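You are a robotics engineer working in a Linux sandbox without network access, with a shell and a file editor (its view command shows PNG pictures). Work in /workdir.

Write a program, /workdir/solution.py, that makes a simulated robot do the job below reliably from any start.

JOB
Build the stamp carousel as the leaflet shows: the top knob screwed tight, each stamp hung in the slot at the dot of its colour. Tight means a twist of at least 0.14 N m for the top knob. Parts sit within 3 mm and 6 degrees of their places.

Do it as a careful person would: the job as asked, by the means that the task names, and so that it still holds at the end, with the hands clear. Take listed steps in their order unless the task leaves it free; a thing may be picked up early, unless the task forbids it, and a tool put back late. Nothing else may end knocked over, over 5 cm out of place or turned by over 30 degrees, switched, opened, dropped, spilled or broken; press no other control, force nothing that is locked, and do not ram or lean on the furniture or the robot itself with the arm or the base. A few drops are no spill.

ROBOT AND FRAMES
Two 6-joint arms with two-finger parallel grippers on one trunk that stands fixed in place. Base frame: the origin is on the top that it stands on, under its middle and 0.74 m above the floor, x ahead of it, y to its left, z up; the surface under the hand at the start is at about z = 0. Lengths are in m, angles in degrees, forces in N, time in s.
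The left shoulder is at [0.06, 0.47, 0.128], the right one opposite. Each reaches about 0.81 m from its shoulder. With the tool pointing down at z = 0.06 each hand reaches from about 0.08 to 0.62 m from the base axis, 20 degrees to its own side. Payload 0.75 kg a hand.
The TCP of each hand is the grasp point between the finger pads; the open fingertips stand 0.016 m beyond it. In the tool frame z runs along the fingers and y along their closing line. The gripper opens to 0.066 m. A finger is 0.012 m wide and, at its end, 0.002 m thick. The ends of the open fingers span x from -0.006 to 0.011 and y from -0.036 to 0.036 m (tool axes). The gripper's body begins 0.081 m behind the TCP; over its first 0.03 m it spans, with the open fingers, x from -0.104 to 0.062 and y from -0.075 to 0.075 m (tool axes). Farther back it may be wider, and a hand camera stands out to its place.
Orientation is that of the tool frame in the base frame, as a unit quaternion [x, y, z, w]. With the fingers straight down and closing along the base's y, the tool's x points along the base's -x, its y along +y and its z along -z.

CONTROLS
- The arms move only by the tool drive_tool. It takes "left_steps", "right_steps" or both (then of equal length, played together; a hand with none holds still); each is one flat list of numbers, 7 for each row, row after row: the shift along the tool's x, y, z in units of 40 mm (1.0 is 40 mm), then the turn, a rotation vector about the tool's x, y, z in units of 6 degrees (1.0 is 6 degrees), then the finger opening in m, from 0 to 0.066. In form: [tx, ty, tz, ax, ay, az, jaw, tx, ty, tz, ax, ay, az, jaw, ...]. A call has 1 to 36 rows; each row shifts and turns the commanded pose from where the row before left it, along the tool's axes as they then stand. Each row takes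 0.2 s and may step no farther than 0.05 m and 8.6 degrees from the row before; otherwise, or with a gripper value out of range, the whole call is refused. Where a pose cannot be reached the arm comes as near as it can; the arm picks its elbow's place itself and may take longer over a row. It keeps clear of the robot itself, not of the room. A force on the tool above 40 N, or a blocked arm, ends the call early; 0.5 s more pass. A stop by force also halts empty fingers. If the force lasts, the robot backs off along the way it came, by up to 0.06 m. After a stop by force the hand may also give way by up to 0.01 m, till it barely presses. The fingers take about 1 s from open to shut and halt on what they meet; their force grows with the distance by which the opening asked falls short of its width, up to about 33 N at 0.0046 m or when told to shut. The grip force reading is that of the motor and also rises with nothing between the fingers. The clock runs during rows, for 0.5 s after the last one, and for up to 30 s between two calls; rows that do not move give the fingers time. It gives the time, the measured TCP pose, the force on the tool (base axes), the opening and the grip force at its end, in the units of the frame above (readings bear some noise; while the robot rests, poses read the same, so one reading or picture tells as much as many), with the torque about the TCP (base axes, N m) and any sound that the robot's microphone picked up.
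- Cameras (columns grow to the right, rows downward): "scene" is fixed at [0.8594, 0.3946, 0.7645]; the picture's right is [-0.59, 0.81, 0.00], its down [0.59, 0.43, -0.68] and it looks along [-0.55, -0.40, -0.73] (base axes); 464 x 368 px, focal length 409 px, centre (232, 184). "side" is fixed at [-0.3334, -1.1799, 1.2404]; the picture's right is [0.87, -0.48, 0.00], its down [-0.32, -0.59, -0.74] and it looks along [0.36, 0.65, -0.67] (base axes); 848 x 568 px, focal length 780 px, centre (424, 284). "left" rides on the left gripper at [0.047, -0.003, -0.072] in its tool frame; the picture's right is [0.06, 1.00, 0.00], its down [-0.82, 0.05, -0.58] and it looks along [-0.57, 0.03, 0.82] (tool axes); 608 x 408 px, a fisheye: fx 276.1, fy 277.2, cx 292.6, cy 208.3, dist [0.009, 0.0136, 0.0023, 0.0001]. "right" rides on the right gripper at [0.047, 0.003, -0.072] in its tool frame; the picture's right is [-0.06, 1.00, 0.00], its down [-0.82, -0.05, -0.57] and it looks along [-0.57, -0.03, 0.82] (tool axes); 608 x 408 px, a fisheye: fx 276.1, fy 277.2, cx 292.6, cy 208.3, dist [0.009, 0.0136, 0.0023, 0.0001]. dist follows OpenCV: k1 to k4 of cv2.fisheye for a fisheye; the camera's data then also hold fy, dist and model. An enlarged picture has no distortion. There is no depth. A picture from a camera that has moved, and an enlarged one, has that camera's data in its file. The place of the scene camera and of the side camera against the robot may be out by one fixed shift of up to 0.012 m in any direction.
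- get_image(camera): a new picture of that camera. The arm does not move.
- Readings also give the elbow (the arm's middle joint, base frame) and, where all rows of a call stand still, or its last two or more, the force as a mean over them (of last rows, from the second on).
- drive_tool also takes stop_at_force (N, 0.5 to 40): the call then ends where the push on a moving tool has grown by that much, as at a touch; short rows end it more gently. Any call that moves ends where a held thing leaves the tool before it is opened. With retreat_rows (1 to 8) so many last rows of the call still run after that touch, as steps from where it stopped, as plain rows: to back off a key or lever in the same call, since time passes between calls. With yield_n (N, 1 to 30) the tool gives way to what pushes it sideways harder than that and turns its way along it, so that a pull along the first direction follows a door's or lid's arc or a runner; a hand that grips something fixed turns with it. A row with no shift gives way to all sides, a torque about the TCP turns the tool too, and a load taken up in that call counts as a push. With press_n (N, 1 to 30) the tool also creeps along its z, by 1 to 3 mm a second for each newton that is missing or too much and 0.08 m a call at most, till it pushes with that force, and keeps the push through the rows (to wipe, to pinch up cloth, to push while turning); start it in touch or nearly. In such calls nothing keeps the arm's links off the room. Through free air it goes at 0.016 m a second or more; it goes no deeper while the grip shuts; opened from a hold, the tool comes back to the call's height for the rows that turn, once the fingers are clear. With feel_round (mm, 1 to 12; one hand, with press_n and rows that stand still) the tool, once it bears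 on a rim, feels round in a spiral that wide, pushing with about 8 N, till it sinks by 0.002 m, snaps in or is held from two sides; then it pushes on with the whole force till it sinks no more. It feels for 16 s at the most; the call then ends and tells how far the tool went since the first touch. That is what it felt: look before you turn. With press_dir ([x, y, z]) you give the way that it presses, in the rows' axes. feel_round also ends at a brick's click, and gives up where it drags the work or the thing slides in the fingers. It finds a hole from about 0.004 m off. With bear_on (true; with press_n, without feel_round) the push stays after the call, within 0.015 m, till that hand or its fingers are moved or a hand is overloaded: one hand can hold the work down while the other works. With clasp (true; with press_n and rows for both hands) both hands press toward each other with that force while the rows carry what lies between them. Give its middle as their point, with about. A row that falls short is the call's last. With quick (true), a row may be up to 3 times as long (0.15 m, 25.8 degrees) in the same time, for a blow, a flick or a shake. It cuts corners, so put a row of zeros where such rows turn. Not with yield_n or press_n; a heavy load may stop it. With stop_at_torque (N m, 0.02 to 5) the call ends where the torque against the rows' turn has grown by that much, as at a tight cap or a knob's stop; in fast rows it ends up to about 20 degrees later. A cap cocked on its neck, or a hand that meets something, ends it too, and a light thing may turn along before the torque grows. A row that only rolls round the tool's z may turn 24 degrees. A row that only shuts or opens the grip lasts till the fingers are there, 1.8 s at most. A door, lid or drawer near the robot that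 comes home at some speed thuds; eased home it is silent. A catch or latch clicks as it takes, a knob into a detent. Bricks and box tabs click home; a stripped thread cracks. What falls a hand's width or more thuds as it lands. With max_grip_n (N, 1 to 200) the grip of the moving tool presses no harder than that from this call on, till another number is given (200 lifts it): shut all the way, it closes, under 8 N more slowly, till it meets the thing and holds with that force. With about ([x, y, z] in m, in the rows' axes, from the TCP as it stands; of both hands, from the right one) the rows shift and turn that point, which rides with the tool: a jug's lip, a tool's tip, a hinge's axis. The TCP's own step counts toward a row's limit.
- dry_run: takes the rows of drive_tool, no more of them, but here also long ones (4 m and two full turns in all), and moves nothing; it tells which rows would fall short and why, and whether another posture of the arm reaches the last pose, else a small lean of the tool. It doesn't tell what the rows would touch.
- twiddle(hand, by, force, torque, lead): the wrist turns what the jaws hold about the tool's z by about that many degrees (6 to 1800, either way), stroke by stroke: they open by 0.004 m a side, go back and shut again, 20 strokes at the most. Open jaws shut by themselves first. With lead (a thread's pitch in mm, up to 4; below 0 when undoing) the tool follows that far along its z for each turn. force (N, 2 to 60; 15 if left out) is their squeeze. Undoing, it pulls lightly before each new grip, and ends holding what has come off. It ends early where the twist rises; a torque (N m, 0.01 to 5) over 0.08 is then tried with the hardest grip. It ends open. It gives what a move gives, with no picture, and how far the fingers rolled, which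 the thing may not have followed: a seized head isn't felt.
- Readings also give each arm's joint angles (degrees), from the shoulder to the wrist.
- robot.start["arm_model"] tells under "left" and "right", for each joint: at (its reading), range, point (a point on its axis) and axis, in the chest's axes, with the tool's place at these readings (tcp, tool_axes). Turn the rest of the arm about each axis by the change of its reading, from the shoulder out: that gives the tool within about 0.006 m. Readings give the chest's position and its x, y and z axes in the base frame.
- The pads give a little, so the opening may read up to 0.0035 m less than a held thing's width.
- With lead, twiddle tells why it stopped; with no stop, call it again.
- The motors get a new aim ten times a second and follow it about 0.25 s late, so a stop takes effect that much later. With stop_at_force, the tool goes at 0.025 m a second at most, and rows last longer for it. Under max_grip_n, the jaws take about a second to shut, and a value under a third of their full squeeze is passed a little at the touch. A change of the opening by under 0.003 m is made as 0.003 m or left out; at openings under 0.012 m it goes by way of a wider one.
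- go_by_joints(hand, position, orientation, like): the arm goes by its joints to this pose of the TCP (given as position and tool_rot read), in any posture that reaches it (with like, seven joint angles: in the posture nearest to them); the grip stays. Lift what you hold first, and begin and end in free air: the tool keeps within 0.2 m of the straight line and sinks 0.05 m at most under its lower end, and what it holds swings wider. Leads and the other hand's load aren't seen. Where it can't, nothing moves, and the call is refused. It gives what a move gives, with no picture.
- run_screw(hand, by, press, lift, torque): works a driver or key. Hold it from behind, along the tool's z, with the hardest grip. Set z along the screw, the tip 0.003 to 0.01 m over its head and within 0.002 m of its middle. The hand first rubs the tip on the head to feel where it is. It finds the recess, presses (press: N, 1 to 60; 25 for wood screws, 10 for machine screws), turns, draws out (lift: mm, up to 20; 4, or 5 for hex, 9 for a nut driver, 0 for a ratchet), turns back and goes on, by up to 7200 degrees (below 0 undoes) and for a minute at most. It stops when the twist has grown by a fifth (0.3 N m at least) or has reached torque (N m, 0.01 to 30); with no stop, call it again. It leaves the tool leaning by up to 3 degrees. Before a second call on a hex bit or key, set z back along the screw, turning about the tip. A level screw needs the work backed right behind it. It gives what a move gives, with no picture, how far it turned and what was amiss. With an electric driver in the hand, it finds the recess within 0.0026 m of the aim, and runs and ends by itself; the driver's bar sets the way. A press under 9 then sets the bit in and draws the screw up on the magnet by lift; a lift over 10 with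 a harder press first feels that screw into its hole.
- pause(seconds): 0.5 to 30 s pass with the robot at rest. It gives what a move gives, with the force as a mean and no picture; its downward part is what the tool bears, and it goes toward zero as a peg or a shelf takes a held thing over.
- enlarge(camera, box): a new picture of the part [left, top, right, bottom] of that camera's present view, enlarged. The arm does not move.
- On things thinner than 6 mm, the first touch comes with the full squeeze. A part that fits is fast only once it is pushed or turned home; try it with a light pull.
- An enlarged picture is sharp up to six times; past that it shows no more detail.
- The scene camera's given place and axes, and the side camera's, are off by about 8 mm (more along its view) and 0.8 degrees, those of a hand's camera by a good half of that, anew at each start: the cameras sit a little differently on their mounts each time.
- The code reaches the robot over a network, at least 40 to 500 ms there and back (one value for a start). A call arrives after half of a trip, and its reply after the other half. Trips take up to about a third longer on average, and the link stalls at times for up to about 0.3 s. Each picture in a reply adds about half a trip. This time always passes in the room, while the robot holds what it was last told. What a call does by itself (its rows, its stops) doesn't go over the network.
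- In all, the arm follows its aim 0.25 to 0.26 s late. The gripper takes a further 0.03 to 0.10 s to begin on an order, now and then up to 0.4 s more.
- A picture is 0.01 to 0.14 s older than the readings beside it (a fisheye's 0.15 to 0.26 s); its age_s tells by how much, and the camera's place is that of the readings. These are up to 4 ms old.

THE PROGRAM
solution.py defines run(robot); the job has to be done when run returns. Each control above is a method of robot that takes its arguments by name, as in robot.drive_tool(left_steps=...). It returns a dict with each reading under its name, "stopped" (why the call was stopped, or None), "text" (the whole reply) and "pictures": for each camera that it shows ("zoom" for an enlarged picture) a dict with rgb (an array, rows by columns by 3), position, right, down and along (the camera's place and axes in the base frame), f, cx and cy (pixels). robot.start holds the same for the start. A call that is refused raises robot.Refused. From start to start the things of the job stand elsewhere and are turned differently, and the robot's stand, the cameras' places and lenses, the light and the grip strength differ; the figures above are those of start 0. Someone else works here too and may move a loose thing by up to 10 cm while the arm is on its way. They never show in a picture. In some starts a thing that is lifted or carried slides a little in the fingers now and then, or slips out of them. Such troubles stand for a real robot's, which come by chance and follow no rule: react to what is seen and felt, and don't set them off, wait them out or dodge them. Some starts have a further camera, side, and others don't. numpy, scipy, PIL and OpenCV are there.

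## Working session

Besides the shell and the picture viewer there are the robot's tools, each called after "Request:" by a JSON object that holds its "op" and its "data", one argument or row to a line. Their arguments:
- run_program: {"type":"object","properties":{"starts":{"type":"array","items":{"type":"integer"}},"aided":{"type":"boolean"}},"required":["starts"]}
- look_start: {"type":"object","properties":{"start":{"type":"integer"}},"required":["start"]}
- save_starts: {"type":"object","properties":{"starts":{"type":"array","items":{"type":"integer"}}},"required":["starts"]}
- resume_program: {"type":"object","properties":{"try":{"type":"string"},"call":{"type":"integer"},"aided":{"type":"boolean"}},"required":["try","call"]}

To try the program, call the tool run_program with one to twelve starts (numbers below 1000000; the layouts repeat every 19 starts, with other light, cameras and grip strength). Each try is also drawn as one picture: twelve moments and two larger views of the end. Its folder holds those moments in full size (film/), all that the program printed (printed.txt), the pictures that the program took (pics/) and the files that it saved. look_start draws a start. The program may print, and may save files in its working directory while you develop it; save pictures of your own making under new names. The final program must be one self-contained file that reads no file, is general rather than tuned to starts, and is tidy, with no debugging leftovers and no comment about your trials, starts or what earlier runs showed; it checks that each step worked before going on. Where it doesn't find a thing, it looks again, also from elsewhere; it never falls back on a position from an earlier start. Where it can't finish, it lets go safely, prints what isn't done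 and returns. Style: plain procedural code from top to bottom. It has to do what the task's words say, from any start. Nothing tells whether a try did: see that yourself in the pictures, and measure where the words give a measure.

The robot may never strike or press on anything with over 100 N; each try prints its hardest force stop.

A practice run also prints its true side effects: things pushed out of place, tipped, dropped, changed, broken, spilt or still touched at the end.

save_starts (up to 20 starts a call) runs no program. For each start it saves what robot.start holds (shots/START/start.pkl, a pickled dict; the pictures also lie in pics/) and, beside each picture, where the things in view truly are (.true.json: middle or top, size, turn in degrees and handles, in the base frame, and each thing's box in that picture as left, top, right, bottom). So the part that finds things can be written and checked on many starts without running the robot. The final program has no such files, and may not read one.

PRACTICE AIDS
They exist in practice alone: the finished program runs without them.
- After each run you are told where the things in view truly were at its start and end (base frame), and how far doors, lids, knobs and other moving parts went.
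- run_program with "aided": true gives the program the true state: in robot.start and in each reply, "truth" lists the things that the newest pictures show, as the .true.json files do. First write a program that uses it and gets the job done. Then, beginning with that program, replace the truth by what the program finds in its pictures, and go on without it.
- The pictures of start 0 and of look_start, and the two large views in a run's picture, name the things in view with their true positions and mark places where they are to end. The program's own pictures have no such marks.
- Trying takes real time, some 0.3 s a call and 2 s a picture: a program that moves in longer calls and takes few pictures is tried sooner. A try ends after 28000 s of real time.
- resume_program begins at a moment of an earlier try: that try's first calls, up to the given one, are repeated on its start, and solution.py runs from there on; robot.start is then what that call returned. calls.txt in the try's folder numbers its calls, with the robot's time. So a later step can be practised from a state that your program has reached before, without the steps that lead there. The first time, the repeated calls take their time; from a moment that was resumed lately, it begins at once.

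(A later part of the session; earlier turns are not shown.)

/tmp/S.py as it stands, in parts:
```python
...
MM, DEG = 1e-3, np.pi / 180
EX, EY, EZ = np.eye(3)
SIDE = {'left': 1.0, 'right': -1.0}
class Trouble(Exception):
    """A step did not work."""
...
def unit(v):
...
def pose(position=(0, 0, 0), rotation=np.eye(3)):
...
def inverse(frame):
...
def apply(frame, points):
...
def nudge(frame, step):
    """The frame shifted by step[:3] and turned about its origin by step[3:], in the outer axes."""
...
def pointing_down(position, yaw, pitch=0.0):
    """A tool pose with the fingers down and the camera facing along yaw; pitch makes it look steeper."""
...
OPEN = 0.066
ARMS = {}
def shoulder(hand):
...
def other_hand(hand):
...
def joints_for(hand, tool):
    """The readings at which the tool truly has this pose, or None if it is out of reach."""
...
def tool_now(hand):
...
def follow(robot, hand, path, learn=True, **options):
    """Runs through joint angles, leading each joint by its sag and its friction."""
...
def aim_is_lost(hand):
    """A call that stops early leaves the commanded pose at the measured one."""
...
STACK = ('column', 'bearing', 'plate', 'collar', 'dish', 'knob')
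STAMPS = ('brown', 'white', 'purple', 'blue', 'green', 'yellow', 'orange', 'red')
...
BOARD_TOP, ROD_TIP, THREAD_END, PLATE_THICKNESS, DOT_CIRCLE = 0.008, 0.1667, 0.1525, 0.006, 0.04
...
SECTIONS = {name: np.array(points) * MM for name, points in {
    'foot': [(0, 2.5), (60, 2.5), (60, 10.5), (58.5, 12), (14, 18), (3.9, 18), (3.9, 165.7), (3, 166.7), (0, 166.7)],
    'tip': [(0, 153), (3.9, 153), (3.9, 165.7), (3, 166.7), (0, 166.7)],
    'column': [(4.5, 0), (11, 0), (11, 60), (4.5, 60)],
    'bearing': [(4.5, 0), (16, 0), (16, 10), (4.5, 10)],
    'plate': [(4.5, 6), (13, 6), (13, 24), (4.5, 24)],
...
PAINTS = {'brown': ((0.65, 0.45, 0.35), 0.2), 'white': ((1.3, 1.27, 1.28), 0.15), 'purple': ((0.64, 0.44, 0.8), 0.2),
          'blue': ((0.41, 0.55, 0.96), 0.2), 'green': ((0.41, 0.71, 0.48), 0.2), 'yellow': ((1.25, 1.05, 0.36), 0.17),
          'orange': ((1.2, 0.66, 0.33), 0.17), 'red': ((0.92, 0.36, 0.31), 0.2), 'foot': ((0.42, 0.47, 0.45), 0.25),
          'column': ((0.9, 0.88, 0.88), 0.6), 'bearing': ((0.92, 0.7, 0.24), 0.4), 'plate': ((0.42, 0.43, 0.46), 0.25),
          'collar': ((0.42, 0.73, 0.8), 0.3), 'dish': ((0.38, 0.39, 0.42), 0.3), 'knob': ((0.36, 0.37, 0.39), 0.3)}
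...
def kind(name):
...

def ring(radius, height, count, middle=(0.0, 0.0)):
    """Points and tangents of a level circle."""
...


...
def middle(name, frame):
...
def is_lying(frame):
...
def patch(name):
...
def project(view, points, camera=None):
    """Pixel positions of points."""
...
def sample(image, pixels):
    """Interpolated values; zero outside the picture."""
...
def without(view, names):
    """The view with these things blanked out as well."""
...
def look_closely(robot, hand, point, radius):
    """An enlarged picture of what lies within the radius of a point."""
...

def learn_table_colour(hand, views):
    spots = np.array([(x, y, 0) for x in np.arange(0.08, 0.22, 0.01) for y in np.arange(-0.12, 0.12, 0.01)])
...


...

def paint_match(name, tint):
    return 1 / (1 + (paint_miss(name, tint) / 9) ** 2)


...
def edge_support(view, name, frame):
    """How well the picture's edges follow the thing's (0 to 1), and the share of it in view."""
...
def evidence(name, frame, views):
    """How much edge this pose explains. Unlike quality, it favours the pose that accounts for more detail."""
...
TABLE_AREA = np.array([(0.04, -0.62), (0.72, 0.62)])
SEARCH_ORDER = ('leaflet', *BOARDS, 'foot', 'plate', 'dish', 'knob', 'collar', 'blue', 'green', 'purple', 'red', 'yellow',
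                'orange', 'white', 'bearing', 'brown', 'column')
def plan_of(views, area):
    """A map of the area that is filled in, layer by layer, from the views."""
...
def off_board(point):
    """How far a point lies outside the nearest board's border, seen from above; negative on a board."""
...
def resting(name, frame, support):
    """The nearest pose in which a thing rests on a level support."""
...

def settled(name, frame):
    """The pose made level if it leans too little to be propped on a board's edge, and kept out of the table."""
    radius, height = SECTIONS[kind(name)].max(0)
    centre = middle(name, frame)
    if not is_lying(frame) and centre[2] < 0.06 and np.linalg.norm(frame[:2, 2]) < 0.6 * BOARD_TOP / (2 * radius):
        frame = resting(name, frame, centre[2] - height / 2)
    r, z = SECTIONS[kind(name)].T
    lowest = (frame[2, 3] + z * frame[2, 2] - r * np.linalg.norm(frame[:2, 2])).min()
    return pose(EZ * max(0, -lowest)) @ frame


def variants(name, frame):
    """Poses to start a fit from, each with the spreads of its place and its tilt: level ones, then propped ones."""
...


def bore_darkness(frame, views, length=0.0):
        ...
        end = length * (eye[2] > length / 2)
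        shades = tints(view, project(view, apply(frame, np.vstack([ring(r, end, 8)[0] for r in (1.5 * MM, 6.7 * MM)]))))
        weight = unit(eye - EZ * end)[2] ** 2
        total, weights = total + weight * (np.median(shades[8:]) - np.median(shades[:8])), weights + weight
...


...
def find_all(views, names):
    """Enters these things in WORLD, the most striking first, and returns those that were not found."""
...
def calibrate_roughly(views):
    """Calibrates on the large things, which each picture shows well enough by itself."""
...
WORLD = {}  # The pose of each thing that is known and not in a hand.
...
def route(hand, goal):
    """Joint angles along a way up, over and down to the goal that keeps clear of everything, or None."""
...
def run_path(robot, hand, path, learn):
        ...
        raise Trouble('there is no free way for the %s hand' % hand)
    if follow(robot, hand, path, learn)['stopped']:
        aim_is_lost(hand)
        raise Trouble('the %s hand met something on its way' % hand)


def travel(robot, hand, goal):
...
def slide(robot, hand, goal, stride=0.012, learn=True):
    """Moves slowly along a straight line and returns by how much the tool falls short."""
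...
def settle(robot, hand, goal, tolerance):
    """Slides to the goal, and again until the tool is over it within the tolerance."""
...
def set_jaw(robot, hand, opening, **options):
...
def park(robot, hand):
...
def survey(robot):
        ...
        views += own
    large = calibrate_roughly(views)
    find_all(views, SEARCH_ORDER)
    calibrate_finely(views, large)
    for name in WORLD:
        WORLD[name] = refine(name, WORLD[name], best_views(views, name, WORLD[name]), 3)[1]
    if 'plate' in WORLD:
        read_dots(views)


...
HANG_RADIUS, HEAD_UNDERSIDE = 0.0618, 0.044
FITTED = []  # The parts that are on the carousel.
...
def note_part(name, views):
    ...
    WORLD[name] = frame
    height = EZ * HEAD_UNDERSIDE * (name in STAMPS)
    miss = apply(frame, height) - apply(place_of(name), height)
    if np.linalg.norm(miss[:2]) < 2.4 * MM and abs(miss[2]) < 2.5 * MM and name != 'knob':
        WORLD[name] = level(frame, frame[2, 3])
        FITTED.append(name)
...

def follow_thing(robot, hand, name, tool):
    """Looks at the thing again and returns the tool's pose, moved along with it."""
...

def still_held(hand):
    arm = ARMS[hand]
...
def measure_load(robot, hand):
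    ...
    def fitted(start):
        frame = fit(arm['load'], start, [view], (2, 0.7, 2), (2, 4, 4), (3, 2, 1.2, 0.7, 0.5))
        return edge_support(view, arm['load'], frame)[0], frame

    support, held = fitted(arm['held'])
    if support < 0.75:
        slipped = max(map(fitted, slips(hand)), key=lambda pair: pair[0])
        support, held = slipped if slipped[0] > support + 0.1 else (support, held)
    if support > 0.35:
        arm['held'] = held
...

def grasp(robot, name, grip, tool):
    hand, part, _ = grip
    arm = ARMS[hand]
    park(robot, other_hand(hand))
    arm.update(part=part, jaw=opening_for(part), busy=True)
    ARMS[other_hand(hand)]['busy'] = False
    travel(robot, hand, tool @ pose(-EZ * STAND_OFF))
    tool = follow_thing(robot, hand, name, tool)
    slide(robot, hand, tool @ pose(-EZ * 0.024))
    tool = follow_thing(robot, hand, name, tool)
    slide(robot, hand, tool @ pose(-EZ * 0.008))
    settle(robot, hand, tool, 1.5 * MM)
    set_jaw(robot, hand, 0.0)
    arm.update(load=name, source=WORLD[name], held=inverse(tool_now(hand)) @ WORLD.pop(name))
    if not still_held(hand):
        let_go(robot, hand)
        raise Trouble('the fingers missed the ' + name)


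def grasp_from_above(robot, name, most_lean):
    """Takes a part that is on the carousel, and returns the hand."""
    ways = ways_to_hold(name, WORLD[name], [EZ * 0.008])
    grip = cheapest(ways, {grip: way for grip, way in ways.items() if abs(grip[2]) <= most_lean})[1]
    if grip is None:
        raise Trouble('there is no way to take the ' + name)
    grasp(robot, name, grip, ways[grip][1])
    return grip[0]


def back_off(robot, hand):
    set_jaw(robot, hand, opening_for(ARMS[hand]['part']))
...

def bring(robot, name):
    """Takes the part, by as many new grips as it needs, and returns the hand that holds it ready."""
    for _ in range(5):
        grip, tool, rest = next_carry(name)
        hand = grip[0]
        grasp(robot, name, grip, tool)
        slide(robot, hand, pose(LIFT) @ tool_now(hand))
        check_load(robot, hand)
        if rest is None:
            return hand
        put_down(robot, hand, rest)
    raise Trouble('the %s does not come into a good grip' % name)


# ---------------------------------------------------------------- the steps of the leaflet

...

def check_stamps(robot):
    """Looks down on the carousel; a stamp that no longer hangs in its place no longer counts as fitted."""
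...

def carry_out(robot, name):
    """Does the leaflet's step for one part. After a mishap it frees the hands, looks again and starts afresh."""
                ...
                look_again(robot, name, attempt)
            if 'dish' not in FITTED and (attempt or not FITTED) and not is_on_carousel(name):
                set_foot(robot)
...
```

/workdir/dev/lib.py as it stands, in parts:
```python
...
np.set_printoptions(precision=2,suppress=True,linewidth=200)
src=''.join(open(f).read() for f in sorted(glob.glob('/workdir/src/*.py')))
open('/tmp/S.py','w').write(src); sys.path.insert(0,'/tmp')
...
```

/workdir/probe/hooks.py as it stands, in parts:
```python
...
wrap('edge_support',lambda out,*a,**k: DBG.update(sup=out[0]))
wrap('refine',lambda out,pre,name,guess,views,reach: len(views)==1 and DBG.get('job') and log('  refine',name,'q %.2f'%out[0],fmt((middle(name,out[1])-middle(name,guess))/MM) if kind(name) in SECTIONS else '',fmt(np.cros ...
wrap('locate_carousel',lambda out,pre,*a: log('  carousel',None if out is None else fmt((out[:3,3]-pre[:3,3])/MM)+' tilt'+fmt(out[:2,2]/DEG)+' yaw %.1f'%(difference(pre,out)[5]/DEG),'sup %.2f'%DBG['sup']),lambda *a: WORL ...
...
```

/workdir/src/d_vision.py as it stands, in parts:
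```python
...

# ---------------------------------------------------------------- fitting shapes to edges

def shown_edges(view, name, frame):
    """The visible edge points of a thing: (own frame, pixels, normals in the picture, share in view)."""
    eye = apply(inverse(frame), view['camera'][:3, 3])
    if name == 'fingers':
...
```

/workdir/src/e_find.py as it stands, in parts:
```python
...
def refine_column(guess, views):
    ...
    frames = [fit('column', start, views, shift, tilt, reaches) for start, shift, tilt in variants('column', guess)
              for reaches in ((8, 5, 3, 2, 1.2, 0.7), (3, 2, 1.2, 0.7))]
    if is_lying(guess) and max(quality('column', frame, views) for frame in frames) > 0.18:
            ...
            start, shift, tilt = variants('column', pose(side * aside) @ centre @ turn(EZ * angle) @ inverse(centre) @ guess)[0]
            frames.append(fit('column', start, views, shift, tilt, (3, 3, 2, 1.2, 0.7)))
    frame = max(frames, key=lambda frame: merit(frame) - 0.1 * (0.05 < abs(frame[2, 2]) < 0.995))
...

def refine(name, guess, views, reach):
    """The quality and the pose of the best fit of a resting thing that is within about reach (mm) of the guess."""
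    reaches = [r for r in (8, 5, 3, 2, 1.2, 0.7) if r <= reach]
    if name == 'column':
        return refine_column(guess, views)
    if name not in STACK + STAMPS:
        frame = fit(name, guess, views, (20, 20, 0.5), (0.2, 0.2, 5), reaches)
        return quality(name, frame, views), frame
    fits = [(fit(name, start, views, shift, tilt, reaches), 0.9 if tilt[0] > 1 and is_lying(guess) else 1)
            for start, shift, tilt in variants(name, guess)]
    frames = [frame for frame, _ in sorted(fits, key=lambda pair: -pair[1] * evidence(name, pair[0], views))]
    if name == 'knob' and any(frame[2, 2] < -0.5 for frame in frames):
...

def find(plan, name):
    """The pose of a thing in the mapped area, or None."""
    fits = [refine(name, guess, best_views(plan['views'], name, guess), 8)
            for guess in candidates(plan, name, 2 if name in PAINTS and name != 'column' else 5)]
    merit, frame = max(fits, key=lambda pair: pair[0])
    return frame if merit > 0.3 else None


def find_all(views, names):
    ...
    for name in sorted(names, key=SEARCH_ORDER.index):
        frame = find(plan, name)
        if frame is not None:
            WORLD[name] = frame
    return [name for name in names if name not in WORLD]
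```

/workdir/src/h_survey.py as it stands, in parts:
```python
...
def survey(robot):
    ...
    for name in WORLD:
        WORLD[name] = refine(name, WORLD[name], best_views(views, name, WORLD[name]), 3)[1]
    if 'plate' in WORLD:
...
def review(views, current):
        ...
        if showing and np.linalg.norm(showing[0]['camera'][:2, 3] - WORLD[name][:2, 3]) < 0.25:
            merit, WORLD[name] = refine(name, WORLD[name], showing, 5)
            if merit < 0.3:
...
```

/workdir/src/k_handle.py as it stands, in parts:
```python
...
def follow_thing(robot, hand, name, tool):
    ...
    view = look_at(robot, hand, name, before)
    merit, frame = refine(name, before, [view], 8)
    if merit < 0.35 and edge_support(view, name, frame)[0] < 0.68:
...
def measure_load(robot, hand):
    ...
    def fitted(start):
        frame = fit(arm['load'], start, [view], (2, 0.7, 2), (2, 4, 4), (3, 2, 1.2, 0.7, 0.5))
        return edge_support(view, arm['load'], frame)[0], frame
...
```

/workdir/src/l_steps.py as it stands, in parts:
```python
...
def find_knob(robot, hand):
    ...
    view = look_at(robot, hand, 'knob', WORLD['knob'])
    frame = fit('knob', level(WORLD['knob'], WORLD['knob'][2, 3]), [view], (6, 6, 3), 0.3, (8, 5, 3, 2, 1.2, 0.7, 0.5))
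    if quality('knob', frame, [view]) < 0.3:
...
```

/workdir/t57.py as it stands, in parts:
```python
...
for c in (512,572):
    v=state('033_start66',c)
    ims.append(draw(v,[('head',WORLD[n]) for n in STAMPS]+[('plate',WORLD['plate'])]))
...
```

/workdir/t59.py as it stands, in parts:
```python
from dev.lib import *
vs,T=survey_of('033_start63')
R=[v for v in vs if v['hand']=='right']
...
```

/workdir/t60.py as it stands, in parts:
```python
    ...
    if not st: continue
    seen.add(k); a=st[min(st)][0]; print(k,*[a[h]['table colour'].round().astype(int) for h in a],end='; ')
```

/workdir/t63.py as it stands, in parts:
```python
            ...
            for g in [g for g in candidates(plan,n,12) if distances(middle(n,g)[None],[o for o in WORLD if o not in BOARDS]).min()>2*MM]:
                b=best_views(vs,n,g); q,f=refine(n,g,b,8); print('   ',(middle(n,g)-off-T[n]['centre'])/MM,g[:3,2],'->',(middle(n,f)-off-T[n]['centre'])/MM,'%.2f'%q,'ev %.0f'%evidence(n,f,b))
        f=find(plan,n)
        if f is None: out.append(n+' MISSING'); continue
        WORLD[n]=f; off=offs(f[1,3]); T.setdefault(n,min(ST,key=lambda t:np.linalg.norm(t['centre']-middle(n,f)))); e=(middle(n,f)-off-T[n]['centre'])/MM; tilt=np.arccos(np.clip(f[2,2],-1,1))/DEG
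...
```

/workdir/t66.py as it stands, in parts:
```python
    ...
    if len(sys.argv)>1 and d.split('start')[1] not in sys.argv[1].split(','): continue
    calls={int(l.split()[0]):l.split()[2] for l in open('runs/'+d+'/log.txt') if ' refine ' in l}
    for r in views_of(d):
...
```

View /tmp/a.png

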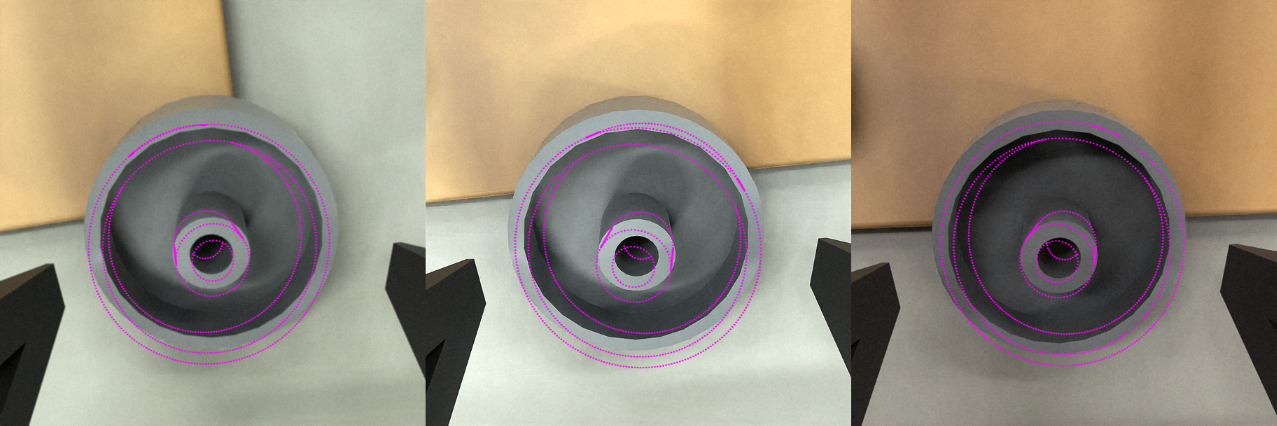

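```bash
cd /workdir && cat > e.py <<'E'
from dev.ed import *
sub('e_find.py','''    reaches = [r for r in (8, 5, 3, 2, 1.2, 0.7) if r <= reach]
    if name == 'column':
        return refine_column(guess, views)
    if name not in STACK + STAMPS:
        frame = fit(name, guess, views, (20, 20, 0.5), (0.2, 0.2, 5), reaches)
        return quality(name, frame, views), frame
    fits = [(fit(name, start, views, shift, tilt, reaches), 0.9 if tilt[0] > 1 and is_lying(guess) else 1)
            for start, shift, tilt in variants(name, guess)]
''','''    if name == 'column':
        return refine_column(guess, views)
    if name not in STACK + STAMPS:
        frames = [fit(name, guess, views, (20, 20, 0.5), (0.2, 0.2, 5), reaches) for reaches in (WIDE, NARROW)]
        return max(((quality(name, frame, views), frame) for frame in frames), key=lambda pair: pair[0])
    fits = [(fit(name, start, views, shift, tilt, reaches), 0.9 if tilt[0] > 1 and is_lying(guess) else 1)
            for start, shift, tilt in variants(name, guess) for reaches in (WIDE, NARROW)]
''')
sub('e_find.py','''def refine(name, guess, views, reach):
    """The quality and the pose of the best fit of a resting thing that is within about reach (mm) of the guess."""''','''def refine(name, guess, views):
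    """The quality and the pose of the best fit of a resting thing that is near the guess."""''')
sub('e_find.py','for reaches in ((8, 5, 3, 2, 1.2, 0.7), (3, 2, 1.2, 0.7))]','for reaches in (WIDE, NARROW)]')
sub('e_find.py','shift, tilt, (3, 3, 2, 1.2, 0.7)))','shift, tilt, (3, *NARROW)))')
sub('e_find.py','''def find(plan, name):
    """The pose of a thing in the mapped area, or None."""
    fits = [refine(name, guess, best_views(plan['views'], name, guess), 8)
            for guess in candidates(plan, name, 2 if name in PAINTS and name != 'column' else 5)]
    merit, frame = max(fits, key=lambda pair: pair[0])
    return frame if merit > 0.3 else None
''','''def find(plan, name):
    """The quality and the pose of the best fit of a thing in the mapped area."""
    fits = [refine(name, guess, best_views(plan['views'], name, guess))
            for guess in candidates(plan, name, 2 if name in PAINTS and name != 'column' else 5)]
    return max(fits, key=lambda pair: pair[0])
''')
sub('e_find.py','''        frame = find(plan, name)
        if frame is not None:
''','''        merit, frame = find(plan, name)
        if merit > 0.3:
''')
sub('d_vision.py','''# ---------------------------------------------------------------- fitting shapes to edges
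''','''# ---------------------------------------------------------------- fitting shapes to edges

WIDE, NARROW = (8, 5, 3, 2, 1.2, 0.7), (3, 2, 1.2, 0.7)  # How far (mm) an edge is sought in each round of a fit.

''')
sub('h_survey.py','best_views(views, name, WORLD[name]), 3)[1]','best_views(views, name, WORLD[name]))[1]')
sub('h_survey.py','refine(name, WORLD[name], showing, 5)','refine(name, WORLD[name], showing)')
sub('k_handle.py','refine(name, before, [view], 8)','refine(name, before, [view])')
import glob
for f in glob.glob('src/*.py'):
    s=open(f).read()
    s=s.replace('= (8, 5, 3, 2, 1.2, 0.7), (3, 2, 1.2, 0.7)','@@')
    s=s.replace('(8, 5, 3, 2, 1.2, 0.7)','WIDE').replace('(3, 2, 1.2, 0.7)','NARROW').replace('(8, 5, 3, 2, 1.2, 0.7, ','(*WIDE, ').replace('(3, 2, 1.2, 0.7, ','(*NARROW, ')
    open(f,'w').write(s.replace('@@','= (8, 5, 3, 2, 1.2, 0.7), (3, 2, 1.2, 0.7)'))
E
python e.py; sed -i 's/,\[v\],8)/,[v])/g' t66.py; sed -i 's/refine(n,g,b,8)/refine(n,g,b)/; s/f=find(plan,n)/m,f=find(plan,n)/; s/if f is None: out/if m<=.3: out/' t63.py; sed -i 's/name,guess,views,reach: len/name,guess,views: len/' probe/hooks.py; (python t66.py | grep -v column > /tmp/o1 &) ; python t63.py all; cat /tmp/o1
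```

```text
36  75s
37  67s
38  49s
44  52s
50  64s
53  58s
57 column [1 -0 -0] 0/0 q0.47 50s
58  59s
59 brown [0 -0 0] 0/0 q0.48 | column [-0 2 1] 90/90 q0.44 61s
Still running in the background as job /tmp/bash_jobs.1000/2388d559fa6e (pid 3976).
```

```bash
tail -n +10 /tmp/bash_jobs.1000/2388d559fa6e/stdout; cat /tmp/bash_jobs.1000/2388d559fa6e/stderr
```

```text
63 brown MISSING 62s
66 !!bearin [1 0 4] 14/0 q0.83 63s
67 brown [1 1 0] 0/0 q0.40 61s
68 column [0 0 1] 90/90 q0.47 56s
70  59s
start37 170 collar 0.00 [-6. -1.  0.] 0 | 0.57 [-6. -1.  0.] 0 | 0.57 [-6. -1.  0.] 0 | 0 0s
start37 508 white 0.00 [-7.  0.  1.] 94 | 0.24 [-7.  0.  1.] 94 | 0.12 [  6. -14.   1.] 94 | 94 1s
start37 529 white 0.00 [-7.  0.  1.] 94 | 0.25 [-7.  0.  1.] 94 | 0.14 [ -9. -35.   1.] 95 | 94 1s
start37 550 white 0.00 [-7. -0.  2.] 94 | 0.24 [-7.  0.  1.] 94 | 0.13 [ -8. -35.   1.] 94 | 94 1s
start44 218 knob 0.00 [2. 4. 0.] 180 | 0.53 [2. 4. 0.] 180 | 0.53 [2. 4. 0.] 180 | 180 1s
start44 232 knob 0.00 [4. 6. 1.] 90 | 0.51 [3. 4. 2.] 89 | 0.24 [ 3.  4. -1.] 0 | 82 1s
start44 234 knob 0.00 [3. 4. 2.] 89 | 0.57 [3. 5. 2.] 89 | 0.16 [ 3.  7. -2.] 0 | 82 1s
start59 547 orange 0.00 [-2. -2. -0.] 0 | 0.51 [-2. -2. -0.] 0 | 0.51 [-2. -2. -0.] 0 | 0 1s
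start63 225 knob 0.00 [ 3.  4. -0.] 180 | 0.44 [ 2.  5. -0.] 180 | 0.42 [2. 5. 0.] 0 | 180 1s
start63 227 knob 0.00 [ 2.  5. -0.] 180 | 0.49 [2. 5. 0.] 180 | 0.49 [2. 5. 0.] 180 | 180 1s
start63 242 knob 0.00 [8. 7. 2.] 90 | 0.48 [3. 4. 1.] 89 | 0.19 [2. 8. 2.] 90 | 82 1s
start63 244 knob 0.00 [3. 4. 1.] 89 | 0.51 [3. 4. 1.] 89 | 0.18 [ 3.  4. -1.] 0 | 82 1s
start67 218 knob 0.00 [-0.  5.  2.] 90 | 0.51 [-1.  2.  2.] 89 | 0.18 [-1.  5. -1.] 0 | 82 1s
start67 220 knob 0.00 [-1.  3.  2.] 89 | 0.38 [-1.  2.  2.] 89 | 0.15 [-1.  3. -0.] 0 | 82 1s
start67 424 white 0.00 [-2.  2.  1.] 94 | 0.45 [-2.  2.  1.] 94 | 0.45 [-2.  2.  1.] 94 | 94 1s
start67 565 blue 0.00 [-3.  2.  4.] 93 | 0.56 [-2.  2.  2.] 93 | 0.57 [-2.  2.  2.] 93 | 84 1s
start67 567 blue 0.00 [-2.  2.  2.] 93 | 0.48 [-2.  2.  3.] 94 | 0.48 [-2.  2.  3.] 94 | 84 1s
start67 582 blue 0.00 [-0.  3.  1.] 94 | 0.53 [-0.  3.  2.] 94 | 0.55 [-0.  3.  2.] 94 | 94 1s
start70 127 collar 0.00 [-1. -0.  0.] 90 | 0.16 [-1. -1. -0.] 90 | 0.96 [-0. -0.  1.] 0 | 0 0s
```

```bash
cd /workdir && cat > e.py <<'E'
from dev.lib import *
for d,vs,T in surveys():
    out=[]
    for h in SIDE:
        c={}
        for n,pts in (('foot',apply(WORLD['foot'],patch('foot'))),):
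            cs=[]
            for v in vs:
                if v['hand']==h:
                    u=project(v,pts); cs.append(sample(v['rgb'],u)[sample(v['clear'],u)>.9])
            c[n]=np.median(np.concatenate(cs),0)
        out.append('%s %s %s'%(h[0],ARMS[h]['table colour'].round(),c['foot']/ARMS[h]['table colour']))
    print(d[9:],*out)
    if '63' in d: cv2.imwrite('/tmp/a.png',np.hstack([vs[i]['rgb'] for i in (1,10)])[...,::-1])
E
python e.py
```

```text
36 l [158. 160. 149.] [0.4  0.46 0.43] r [156. 161. 148.] [0.43 0.48 0.45]
37 l [145. 147. 133.] [0.39 0.45 0.42] r [154. 155. 138.] [0.39 0.45 0.42]
38 l [150. 144. 125.] [0.41 0.47 0.44] r [132. 127. 110.] [0.43 0.48 0.45]
44 l [145. 138. 124.] [0.41 0.47 0.44] r [138. 133. 120.] [0.46 0.5  0.49]
50 l [161. 185. 188.] [0.42 0.48 0.45] r [170. 177. 168.] [0.4  0.45 0.43]
53 l [169. 166. 154.] [0.39 0.45 0.42] r [183. 185. 173.] [0.44 0.49 0.47]
57 l [159. 159. 146.] [0.39 0.44 0.42] r [160. 154. 136.] [0.37 0.42 0.39]
58 l [145. 152. 143.] [0.38 0.45 0.41] r [168. 167. 152.] [0.48 0.53 0.51]
59 l [137. 130. 112.] [0.39 0.45 0.42] r [148. 141. 121.] [0.4  0.46 0.43]
63 l [177. 167. 148.] [0.43 0.49 0.46] r [255. 255. 255.] [0.59 0.63 0.55]
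66 l [130. 124. 113.] [0.37 0.42 0.4 ] r [150. 146. 136.] [0.45 0.51 0.48]
67 l [137. 136. 116.] [0.36 0.41 0.39] r [150. 141. 114.] [0.38 0.43 0.41]
68 l [136. 123. 105.] [0.39 0.45 0.41] r [142. 143. 131.] [0.46 0.52 0.5 ]
70 l [135. 139. 130.] [0.41 0.46 0.44] r [139. 139. 127.] [0.42 0.48 0.46][ WARN:0@5.790] global loadsave.cpp:1063 imwrite_ Unsupported depth image for selected encoder is fallbacked to CV_8U.
```

View /tmp/a.png

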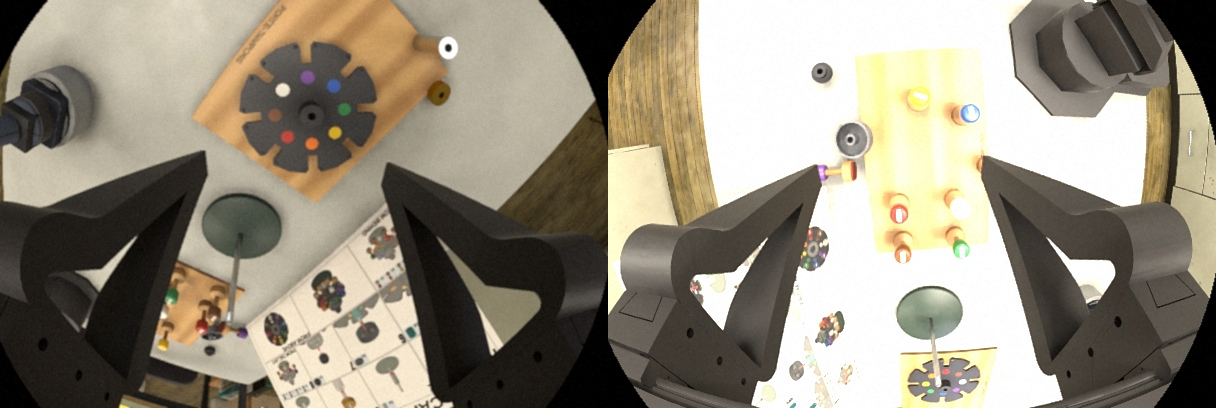

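```bash
cd /workdir && cat > e.py <<'E'
from dev.ed import *
# overexposure
cut('d_vision.py','def learn_table_colour','def paint_match','''def colour_at(points, views):
    spots = [(view, project(view, points)) for view in views]
    return np.median(np.concatenate([sample(view['rgb'], pixels)[sample(view['clear'], pixels) > 0.9]
                                     for view, pixels in spots]), axis=0)


def learn_table_colour(hand, views):
    """Notes how the hand's camera shows the table. If that is too bright for it, it is reckoned from the dark foot."""
    views = [view for view in views if view['hand'] == hand]
    colour = colour_at(np.array(list(product(np.arange(0.08, 0.22, 0.01), np.arange(-0.12, 0.12, 0.01), [0]))), views)
    if colour.max() > 245 and 'foot' in WORLD:
        colour = colour_at(apply(WORLD['foot'], patch('foot')), views) / np.float32(PAINTS['foot'][0])
    ARMS[hand]['table colour'] = colour


def tints(view, pixels):
    """Logarithms, taken against the table's colour, of the colours and of the brightest that the camera can show."""
    colours = sample(view['rgb'], pixels)
    both = np.concatenate([colours, np.full_like(colours, 255)], axis=-1)
    return np.log(both / np.tile(ARMS[view['hand']]['table colour'], 2) + np.float32(0.05))


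def paint_miss(name, tint):
    """Squared distance of tints from a paint; shade and gloss count less than hue."""
    colour, shade = PAINTS[name]
    paint = np.log(np.array(colour) + 0.05)
    hue = unit(paint - paint.mean())
    strength = hue @ paint
    scales = np.array([np.full(3, 1 / 3) / shade, hue / (0.05 + 0.22 * strength),
                       np.cross(hue, unit(np.ones(3))) / (0.05 + 0.04 * strength)])
    return (((tint[..., :3] - np.minimum(paint, tint[..., 3:])) @ scales.T) ** 2).sum(-1)


''')
sub('e_find.py','''        shades = tints(view, project(view, apply(frame, np.vstack([ring(r, end, 8)[0] for r in (1.5 * MM, 6.7 * MM)]))))
''','''        points = np.vstack([ring(radius, end, 8)[0] for radius in (1.5 * MM, 6.7 * MM)])
        shades = tints(view, project(view, apply(frame, points)))[:, :3]
''')
sub('h_survey.py','''    large = calibrate_roughly(views)
    find_all(views, SEARCH_ORDER)
''','''    large = calibrate_roughly(views)
    find_all(views, ['foot'])
    for hand in SIDE:
        learn_table_colour(hand, views)
    find_all(views, SEARCH_ORDER)
''')
# settled
cut('e_find.py','def settled','def variants','''def settled(name, frame):
    """The pose made level if it leans too little to be propped on a board's edge, and kept out of what bears it."""
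    radius, height = SECTIONS[kind(name)].max(0)
    centre = middle(name, frame)
    if not is_lying(frame) and centre[2] < 0.06 and np.linalg.norm(frame[:2, 2]) < 0.6 * BOARD_TOP / (2 * radius):
        frame = resting(name, frame, centre[2] - height / 2)
    downhill = unit(frame[2, 2] * frame[:3, 2] - EZ)
    lowest = [apply(frame, EZ * z) + r * downhill for r, z in SECTIONS[kind(name)]]
    return pose(EZ * max(0, *(BOARD_TOP * (off_board(point) < -4 * MM) - point[2] for point in lowest))) @ frame


''')
# approach
cut('k_handle.py','def follow_thing','def still_held','''def find_again(robot, hand, name):
    """Looks at a thing from near by and notes where it is."""
    view = look_at(robot, hand, name, WORLD[name])
    if name in STAMPS and is_on_carousel(name):
        frame = fit('head', WORLD[name], [view], (4, 4, 2), 0.3, WIDE)
        found = quality(name, frame, [view], 'head') > 0.3
    else:
        merit, frame = refine(name, WORLD[name], [view])
        found = merit > 0.35 or edge_support(view, name, frame)[0] > 0.68
        if not found:
            merit, frame = find(plan_of([view], middle(name, WORLD[name])[:2] + [[-0.06], [0.06]]), name)
            found = merit > 0.5
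    if not found:
        del WORLD[name]
        raise Trouble('the %s is not where it was' % title(name))
    WORLD[name] = frame


def approach(robot, hand, name, tool):
    """Brings the open fingers round a thing, looking at it on the way. Tells whether it lies as it seemed to."""
    travel(robot, hand, tool @ pose(-EZ * STAND_OFF))
    for distance in (0.024, 0.008):
        before = WORLD[name]
        find_again(robot, hand, name)
        shift, tilt = middle(name, WORLD[name]) - middle(name, before), np.cross(before[:3, 2], WORLD[name][:3, 2])
        centre = pose(middle(name, before))
        moved = nudge(centre, np.r_[shift, tilt]) @ inverse(centre) @ tool
        if np.linalg.norm(shift) > 0.007 or WORLD[name][:3, 2] @ before[:3, 2] < 0.985 or joints_for(hand, moved) is None:
            slide(robot, hand, tool @ pose(-EZ * STAND_OFF), 0.025)
            return False
        tool = moved
        slide(robot, hand, tool @ pose(-EZ * distance))
    settle(robot, hand, tool, 1.5 * MM)
    return True


''')
cut('k_handle.py','def grasp(','def back_off','''def grasp(robot, name, grip, tool):
    """Takes hold of a thing, unless it turns out to lie otherwise than it seemed. Tells whether it did."""
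    hand, part, _ = grip
    arm = ARMS[hand]
    park(robot, other_hand(hand))
    arm.update(part=part, jaw=opening_for(part), busy=True)
    ARMS[other_hand(hand)]['busy'] = False
    if not approach(robot, hand, name, tool):
        return False
    set_jaw(robot, hand, 0.0)
    arm.update(load=name, source=WORLD[name], held=inverse(tool_now(hand)) @ WORLD.pop(name))
    if not still_held(hand):
        let_go(robot, hand)
        raise Trouble('the fingers missed the ' + title(name))
    return True


def grasp_from_above(robot, name, most_lean):
    """Takes a part that is on the carousel, and returns the hand."""
    ways = ways_to_hold(name, WORLD[name], [EZ * 0.008])
    grip = cheapest(ways, {grip: way for grip, way in ways.items() if abs(grip[2]) <= most_lean})[1]
    if grip is None or not grasp(robot, name, grip, ways[grip][1]):
        raise Trouble('the %s cannot be taken where it is' % title(name))
    return grip[0]


''')
cut('k_handle.py','def bring',None,'''def bring(robot, name):
    """Takes the part, by as many new grips as it needs, and returns the hand that holds it ready."""
    for _ in range(8):
        grip, tool, rest = next_carry(name)
        hand = grip[0]
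        if grasp(robot, name, grip, tool):
            slide(robot, hand, pose(LIFT) @ tool_now(hand))
            check_load(robot, hand)
            if rest is None:
                return hand
            put_down(robot, hand, rest)
    raise Trouble('the %s does not come into a good grip' % title(name))


''')
sub('k_handle.py','''        return edge_support(view, arm['load'], frame)[0], frame

    support, held = fitted(arm['held'])
    if support < 0.75:
        slipped = max(map(fitted, slips(hand)), key=lambda pair: pair[0])
        support, held = slipped if slipped[0] > support + 0.1 else (support, held)
''','''        return edge_support(view, arm['load'], frame)[0], evidence(arm['load'], frame, [view]), frame

    support, explained, held = fitted(arm['held'])
    if support < 0.75:
        better = [slip for slip in map(fitted, slips(hand)) if slip[0] > support + 0.13 and slip[1] > 1.1 * explained]
        support, explained, held = max(better, key=lambda slip: slip[0] * slip[1], default=(support, explained, held))
''')
sub('c_shapes.py','''def ring(''','''def title(name):
    return name + ' stamp' * (name in STAMPS)


def ring(''')
sub('l_steps.py','''    if grip is None:
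        raise Trouble('there is no way to take the foot')
    hand = grip[0]
    grasp(robot, 'foot', grip, ways[grip][1])
''','''    if grip is None:
        return
    if not grasp(robot, 'foot', grip, ways[grip][1]):
        raise Trouble('the foot has moved')
    hand = grip[0]
''')
sub('m_run.py',"if 'dish' not in FITTED and (attempt or not FITTED)","if 'plate' not in FITTED and (attempt or not FITTED)")
sub('i_carousel.py','''    height = EZ * HEAD_UNDERSIDE * (name in STAMPS)
    miss = apply(frame, height) - apply(place_of(name), height)
    if np.linalg.norm(miss[:2]) < 2.4 * MM and abs(miss[2]) < 2.5 * MM and name != 'knob':
''','''    height = EZ * HEAD_UNDERSIDE * (name in STAMPS)
    miss = apply(inverse(place_of(name)) @ frame, height) - height
    if np.abs(miss).max() < 3.2 * MM and miss[0 if name in STAMPS else 2] < 2.2 * MM and name != 'knob':
''')
cut('m_run.py','def check_stamps','def carry_out','''def view_from_above(robot, hand):
    """A picture of the whole carousel, placed by its plate, or None."""
    park(robot, other_hand(hand))
    ARMS[hand]['jaw'] = OPEN
    outward = unit((WORLD['foot'][:3, 3] - shoulder(hand)) * [1, 1, 0])
    for back, height, pitch in ((0.075, 0.27, 15), (0.1, 0.25, 8), (0.13, 0.24, 0), (0.17, 0.24, -8)):
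        path = route(hand, pointing_down(apply(WORLD['foot'], EZ * height) - back * outward,
                                         np.arctan2(outward[1], outward[0]), pitch * DEG))
        if path:
            run_path(robot, hand, path, True)
            view = look_closely(robot, hand, WORLD['plate'][:3, 3], 0.095)
            plate = locate_carousel(WORLD['plate'], [view])
            if plate is not None:
                return without(dict(view, camera=WORLD['plate'] @ inverse(plate) @ view['camera']), ['dish', 'knob'])
    return None


def check_stamps(robot):
    """Looks down on the carousel from both sides; a stamp that has left its place no longer counts as fitted."""
    unchecked = [name for name in STAMPS if name in FITTED]
    for hand in sorted(SIDE, key=lambda hand: not ARMS[hand]['busy']):
        view = view_from_above(robot, hand) if unchecked else None
        for name in [name for name in unchecked if view and edge_support(view, 'head', place_of(name))[1] > 0.95]:
            unchecked.remove(name)
            FITTED.remove(name)
            note_part(name, [view])


''')
sub('g_room.py','''    if follow(robot, hand, path, learn)['stopped']:
        aim_is_lost(hand)
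        raise Trouble('the %s hand met something on its way' % hand)
''','''    stopped = follow(robot, hand, path, learn)['stopped']
    if stopped:
        aim_is_lost(hand)
        raise Trouble(stopped)
''')
E
python e.py; grep -n "'the %s\|' + name" src/*.py | grep -v title; cat > e.py <<'E'
from dev.lib import *
import S
vs,T=survey_of('033_start63')
for h in SIDE: learn_table_colour(h,vs); print(ARMS[h]['table colour'])
plan=plan_of(vs,TABLE_AREA)
[WORLD.pop(n,None) for n in SEARCH_ORDER[5:]]
for n in SEARCH_ORDER[5:]:
    m,f=find(plan,n); WORLD[n]=f; print(n,'%.2f'%m,middle(n,f)/MM,f[2,2].round(2))
print([(kindof(t),t['centre']) for t in T if kindof(t)=='stamp'])
for d in ('033_start58','033_start59','033_start66','033_start67'):
    L=open('runs/'+d+'/log.txt').read().split('\n'); import collections
    for c,k in collections.Counter(int(l.split()[0]) for l in L if ' noted ' in l).items():
        if k>5:
            v=state(d,c); p=locate_carousel(WORLD['plate'],[v]); v=without(dict(v,camera=WORLD['plate']@inverse(p)@v['camera']),['dish','knob']); out=[]
            for n in STAMPS:
                sh=edge_support(v,'head',place_of(n))[1]; f=seen_on_carousel(n,[v])
                out.append('%s:'%n[:3]+('hid%.2f'%sh if sh<=.95 else 'None' if f is None else '%s'%((apply(inverse(place_of(n))@f,EZ*.044)-EZ*.044)/MM).round(1)))
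            print(d[9:],c,*out)
E
python e.py
```

```text
src/h_survey.py:97:    raise Trouble('the %s cannot be found' % ('carousel' if current in WORLD else current))
src/j_plan.py:167:        raise Trouble('no hand reaches the place of the ' + name)
src/j_plan.py:187:    raise Trouble('there is no way to take the ' + name)
src/k_handle.py:65:        raise Trouble('the %s is not in the fingers' % name)
src/k_handle.py:88:        raise Trouble('the %s sits badly in the fingers' % ARMS[hand]['load'])
src/k_handle.py:139:        raise Trouble('the %s cannot be put down in this grip' % arm['load'])
src/l_steps.py:67:        raise Trouble('the %s cannot be fitted in this grip' % arm['load'])
src/l_steps.py:89:    raise Trouble('the %s does not go over the rod' % ARMS[hand]['load'])
src/l_steps.py:110:    raise Trouble('the %s sticks on the rod' % arm['load'])
src/l_steps.py:219:        raise Trouble('the %s stamp has slipped in the fingers' % arm['load'])
src/l_steps.py:230:        raise Trouble('the %s stamp cannot be hung in this grip' % arm['load'])
src/l_steps.py:248:            raise Trouble('the %s hand cannot turn the plate' % hand)
[178.69 168.71 150.49]
[356.55 338.7  309.17]
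dish 0.79 [ 409.01 -344.57   16.12] 0.97
knob 0.72 [ 446.58 -447.55   11.  ] -1.0
collar 0.66 [189.37 349.32  10.02] 0.0
blue 0.64 [ 253.69 -367.02   40.73] 1.0
green 0.67 [ 270.62 -188.74   40.  ] 1.0
purple 0.69 [ 442.93 -300.86   13.89] -0.07
red 0.80 [ 350.72 -246.09   40.42] 1.0
yellow 0.64 [ 314.12 -390.66   40.69] 1.0
orange 0.63 [ 220.3  -292.77   41.25] 1.0
white 0.71 [ 271.01 -246.75   41.2 ] 1.0
bearing 0.81 [398.52 282.13  10.78] 0.92
brown 0.58 [ 351.11 -188.03   40.13] 1.0
column 0.81 [336.8  307.79  38.3 ] 1.0
[('stamp', [0.35, -0.25, 0.04]), ('stamp', [0.219, -0.296, 0.04]), ('stamp', [0.312, -0.394, 0.04]), ('stamp', [0.27, -0.192, 0.04]), ('stamp', [0.252, -0.37, 0.04]), ('stamp', [0.442, -0.305, 0.013]), ('stamp', [0.27, -0.25, 0.04]), ('stamp', [0.35, -0.192, 0.04])]
58 526 bro:[ 0.7 -1.4 -0.6] whi:[ 2.3 -1.3 -0.6] pur:hid0.68 blu:hid0.62 gre:[-0.1  0.5 -0.7] yel:[-1.4 -0.  -0.5] ora:[ 0.  -1.1 -0.5] red:[-1.6 -0.1 -0.6]
58 583 bro:[ 0.7 -0.8 -0.8] whi:[-1.6 -1.1 -0.3] pur:[-1.   0.6 -0.7] blu:[-1.   0.3 -0.6] gre:[ 0.   0.4 -0.9] yel:hid0.45 ora:hid0.30 red:[-1.4  0.7 -0.9]
58 634 bro:[ 0.6 -0.7 -0.8] whi:[-1.7 -1.  -0.4] pur:[-1.   0.6 -0.7] blu:[-1.   0.2 -0.8] gre:[ 0.1  0.4 -0.9] yel:hid0.46 ora:hid0.29 red:[-1.2  0.5 -1. ]
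59 595 bro:[-1.1 -1.5 -0.7] whi:[ 1.3 -0.9 -0.3] pur:hid0.63 blu:hid0.61 gre:[ 1.1 -0.5 -0.8] yel:[-0.2  0.6 -0.6] ora:[-1.7 -0.8 -0.6] red:[-0.1 -0.6 -0.7]
59 635 bro:[-1.  -1.2 -0.6] whi:[-1.6  1.1 -0.3] pur:[-1.3  0.5 -0.8] blu:[ 0.8 -1.6 -0.8] gre:[ 0.8 -0.5 -0.5] yel:hid0.39 ora:hid0.42 red:[-0.2 -0.4 -0.5]
59 708 bro:[-1.2 -1.3 -0.7] whi:[-1.7  1.2 -0.6] pur:hid0.63 blu:hid0.61 gre:[-1.3  0.9 -0.8] yel:[-0.1  0.7 -0.6] ora:[-1.6 -0.7 -0.6] red:[-0.1 -0.5 -0.7]
66 512 bro:[ 0.4 -1.5 -0.7] whi:[ 1.  -1.1 -0.4] pur:hid0.64 blu:hid0.64 gre:[-0.4  1.2 -0.7] yel:[-0.7  0.9 -0.6] ora:[-0.8  0.4 -0.5] red:[-0.8  0.4 -0.6]
66 572 bro:[ 0.1 -1.1 -0.8] whi:[-0.5  1.  -0.4] pur:[-0.   0.2 -0.7] blu:[-1.  -0.2 -0.8] gre:[-0.1  1.2 -0.9] yel:hid0.31 ora:hid0.42 red:[-0.8  1.  -1. ]
66 623 bro:[ 0.1 -1.1 -0.8] whi:[-0.4  0.9 -0.4] pur:[ 0.   0.2 -0.7] blu:[-0.9 -0.2 -0.8] gre:[-0.2  1.2 -0.9] yel:hid0.37 ora:hid0.42 red:[-0.7  1.  -1. ]
67 720 bro:[-0.5 -0.8 -0.5] whi:[ 1.1 -1.4 -0.8] pur:hid0.51 blu:hid0.19 gre:[ 1.4  0.5 -0.9] yel:[ 3.2  0.3 -0.2] ora:[-1.   1.1 -0.9] red:[-1.1  1.3 -0.9]
67 825 bro:[-0.4 -0.7 -0.5] whi:[-1.1  0.7 -0.8] pur:hid0.50 blu:hid0.21 gre:None yel:[ 3.  -0.2 -0.1] ora:[-1.   1.2 -0.9] red:[-1.1  1.3 -0.8]
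67 860 bro:[-0.6 -1.1 -0.7] whi:[-1.4  0.9 -0.4] pur:[-1.4 -0.  -0.7] blu:[-0.5  1.  -0.6] gre:[-1.1  0.4 -0.6] yel:hid0.83 ora:hid0.56 red:[-1.1  1.4 -0.7]
```

```bash
cd /workdir && sed -n '481,$p' runs/033_start67/log.txt | grep "noted\|=====\|in slot\| turn " | cut -c1-120 | grep -i "yellow\|green\|=====" ; python t42.py 033_start67 720:- 825:- 860:-
```

```text
619 ===== green t=1307 cpu=315 wall=3879
628  turn green green @-125 +45
644   noted green True [0.0 0.8 -0.9] sup 0.95
644 ===== yellow t=1350 cpu=321 wall=3992
653  turn yellow yellow @-125 +45
669   noted yellow True [-0.6 0.9 -0.7] sup 0.96
669 ===== orange t=1387 cpu=325 wall=4114
694 ===== red t=1422 cpu=329 wall=4240
720   noted green False [2.4 1.4 -0.8] sup 0.91
720   noted yellow False [3.5 0.8 -0.2] sup 0.50
720 ===== white t=1458 cpu=334 wall=4330
736 ===== purple t=1483 cpu=337 wall=4382
754 ===== blue t=1501 cpu=340 wall=4429
789 ===== green t=1565 cpu=346 wall=4548
807   noted green True [-0.6 0.2 -0.6] sup 0.96
807 ===== yellow t=1586 cpu=349 wall=4615
823   noted yellow True [0.6 0.5 -0.7] sup 0.96
825   noted green True [-0.2 1.3 -0.8] sup 0.91
825   noted yellow True [0.8 1.1 -0.4] sup 0.97
825 ===== purple t=1617 cpu=353 wall=4702
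841 ===== blue t=1642 cpu=356 wall=4763
860   noted green True [-0.5 -0.4 -0.4] sup 0.89
860   noted yellow True [2.0 0.0 -0.4] sup 0.95
861 ===== end t=1694 cpu=360 wall=4861
720 right None []
825 right None []
860 left None []
```

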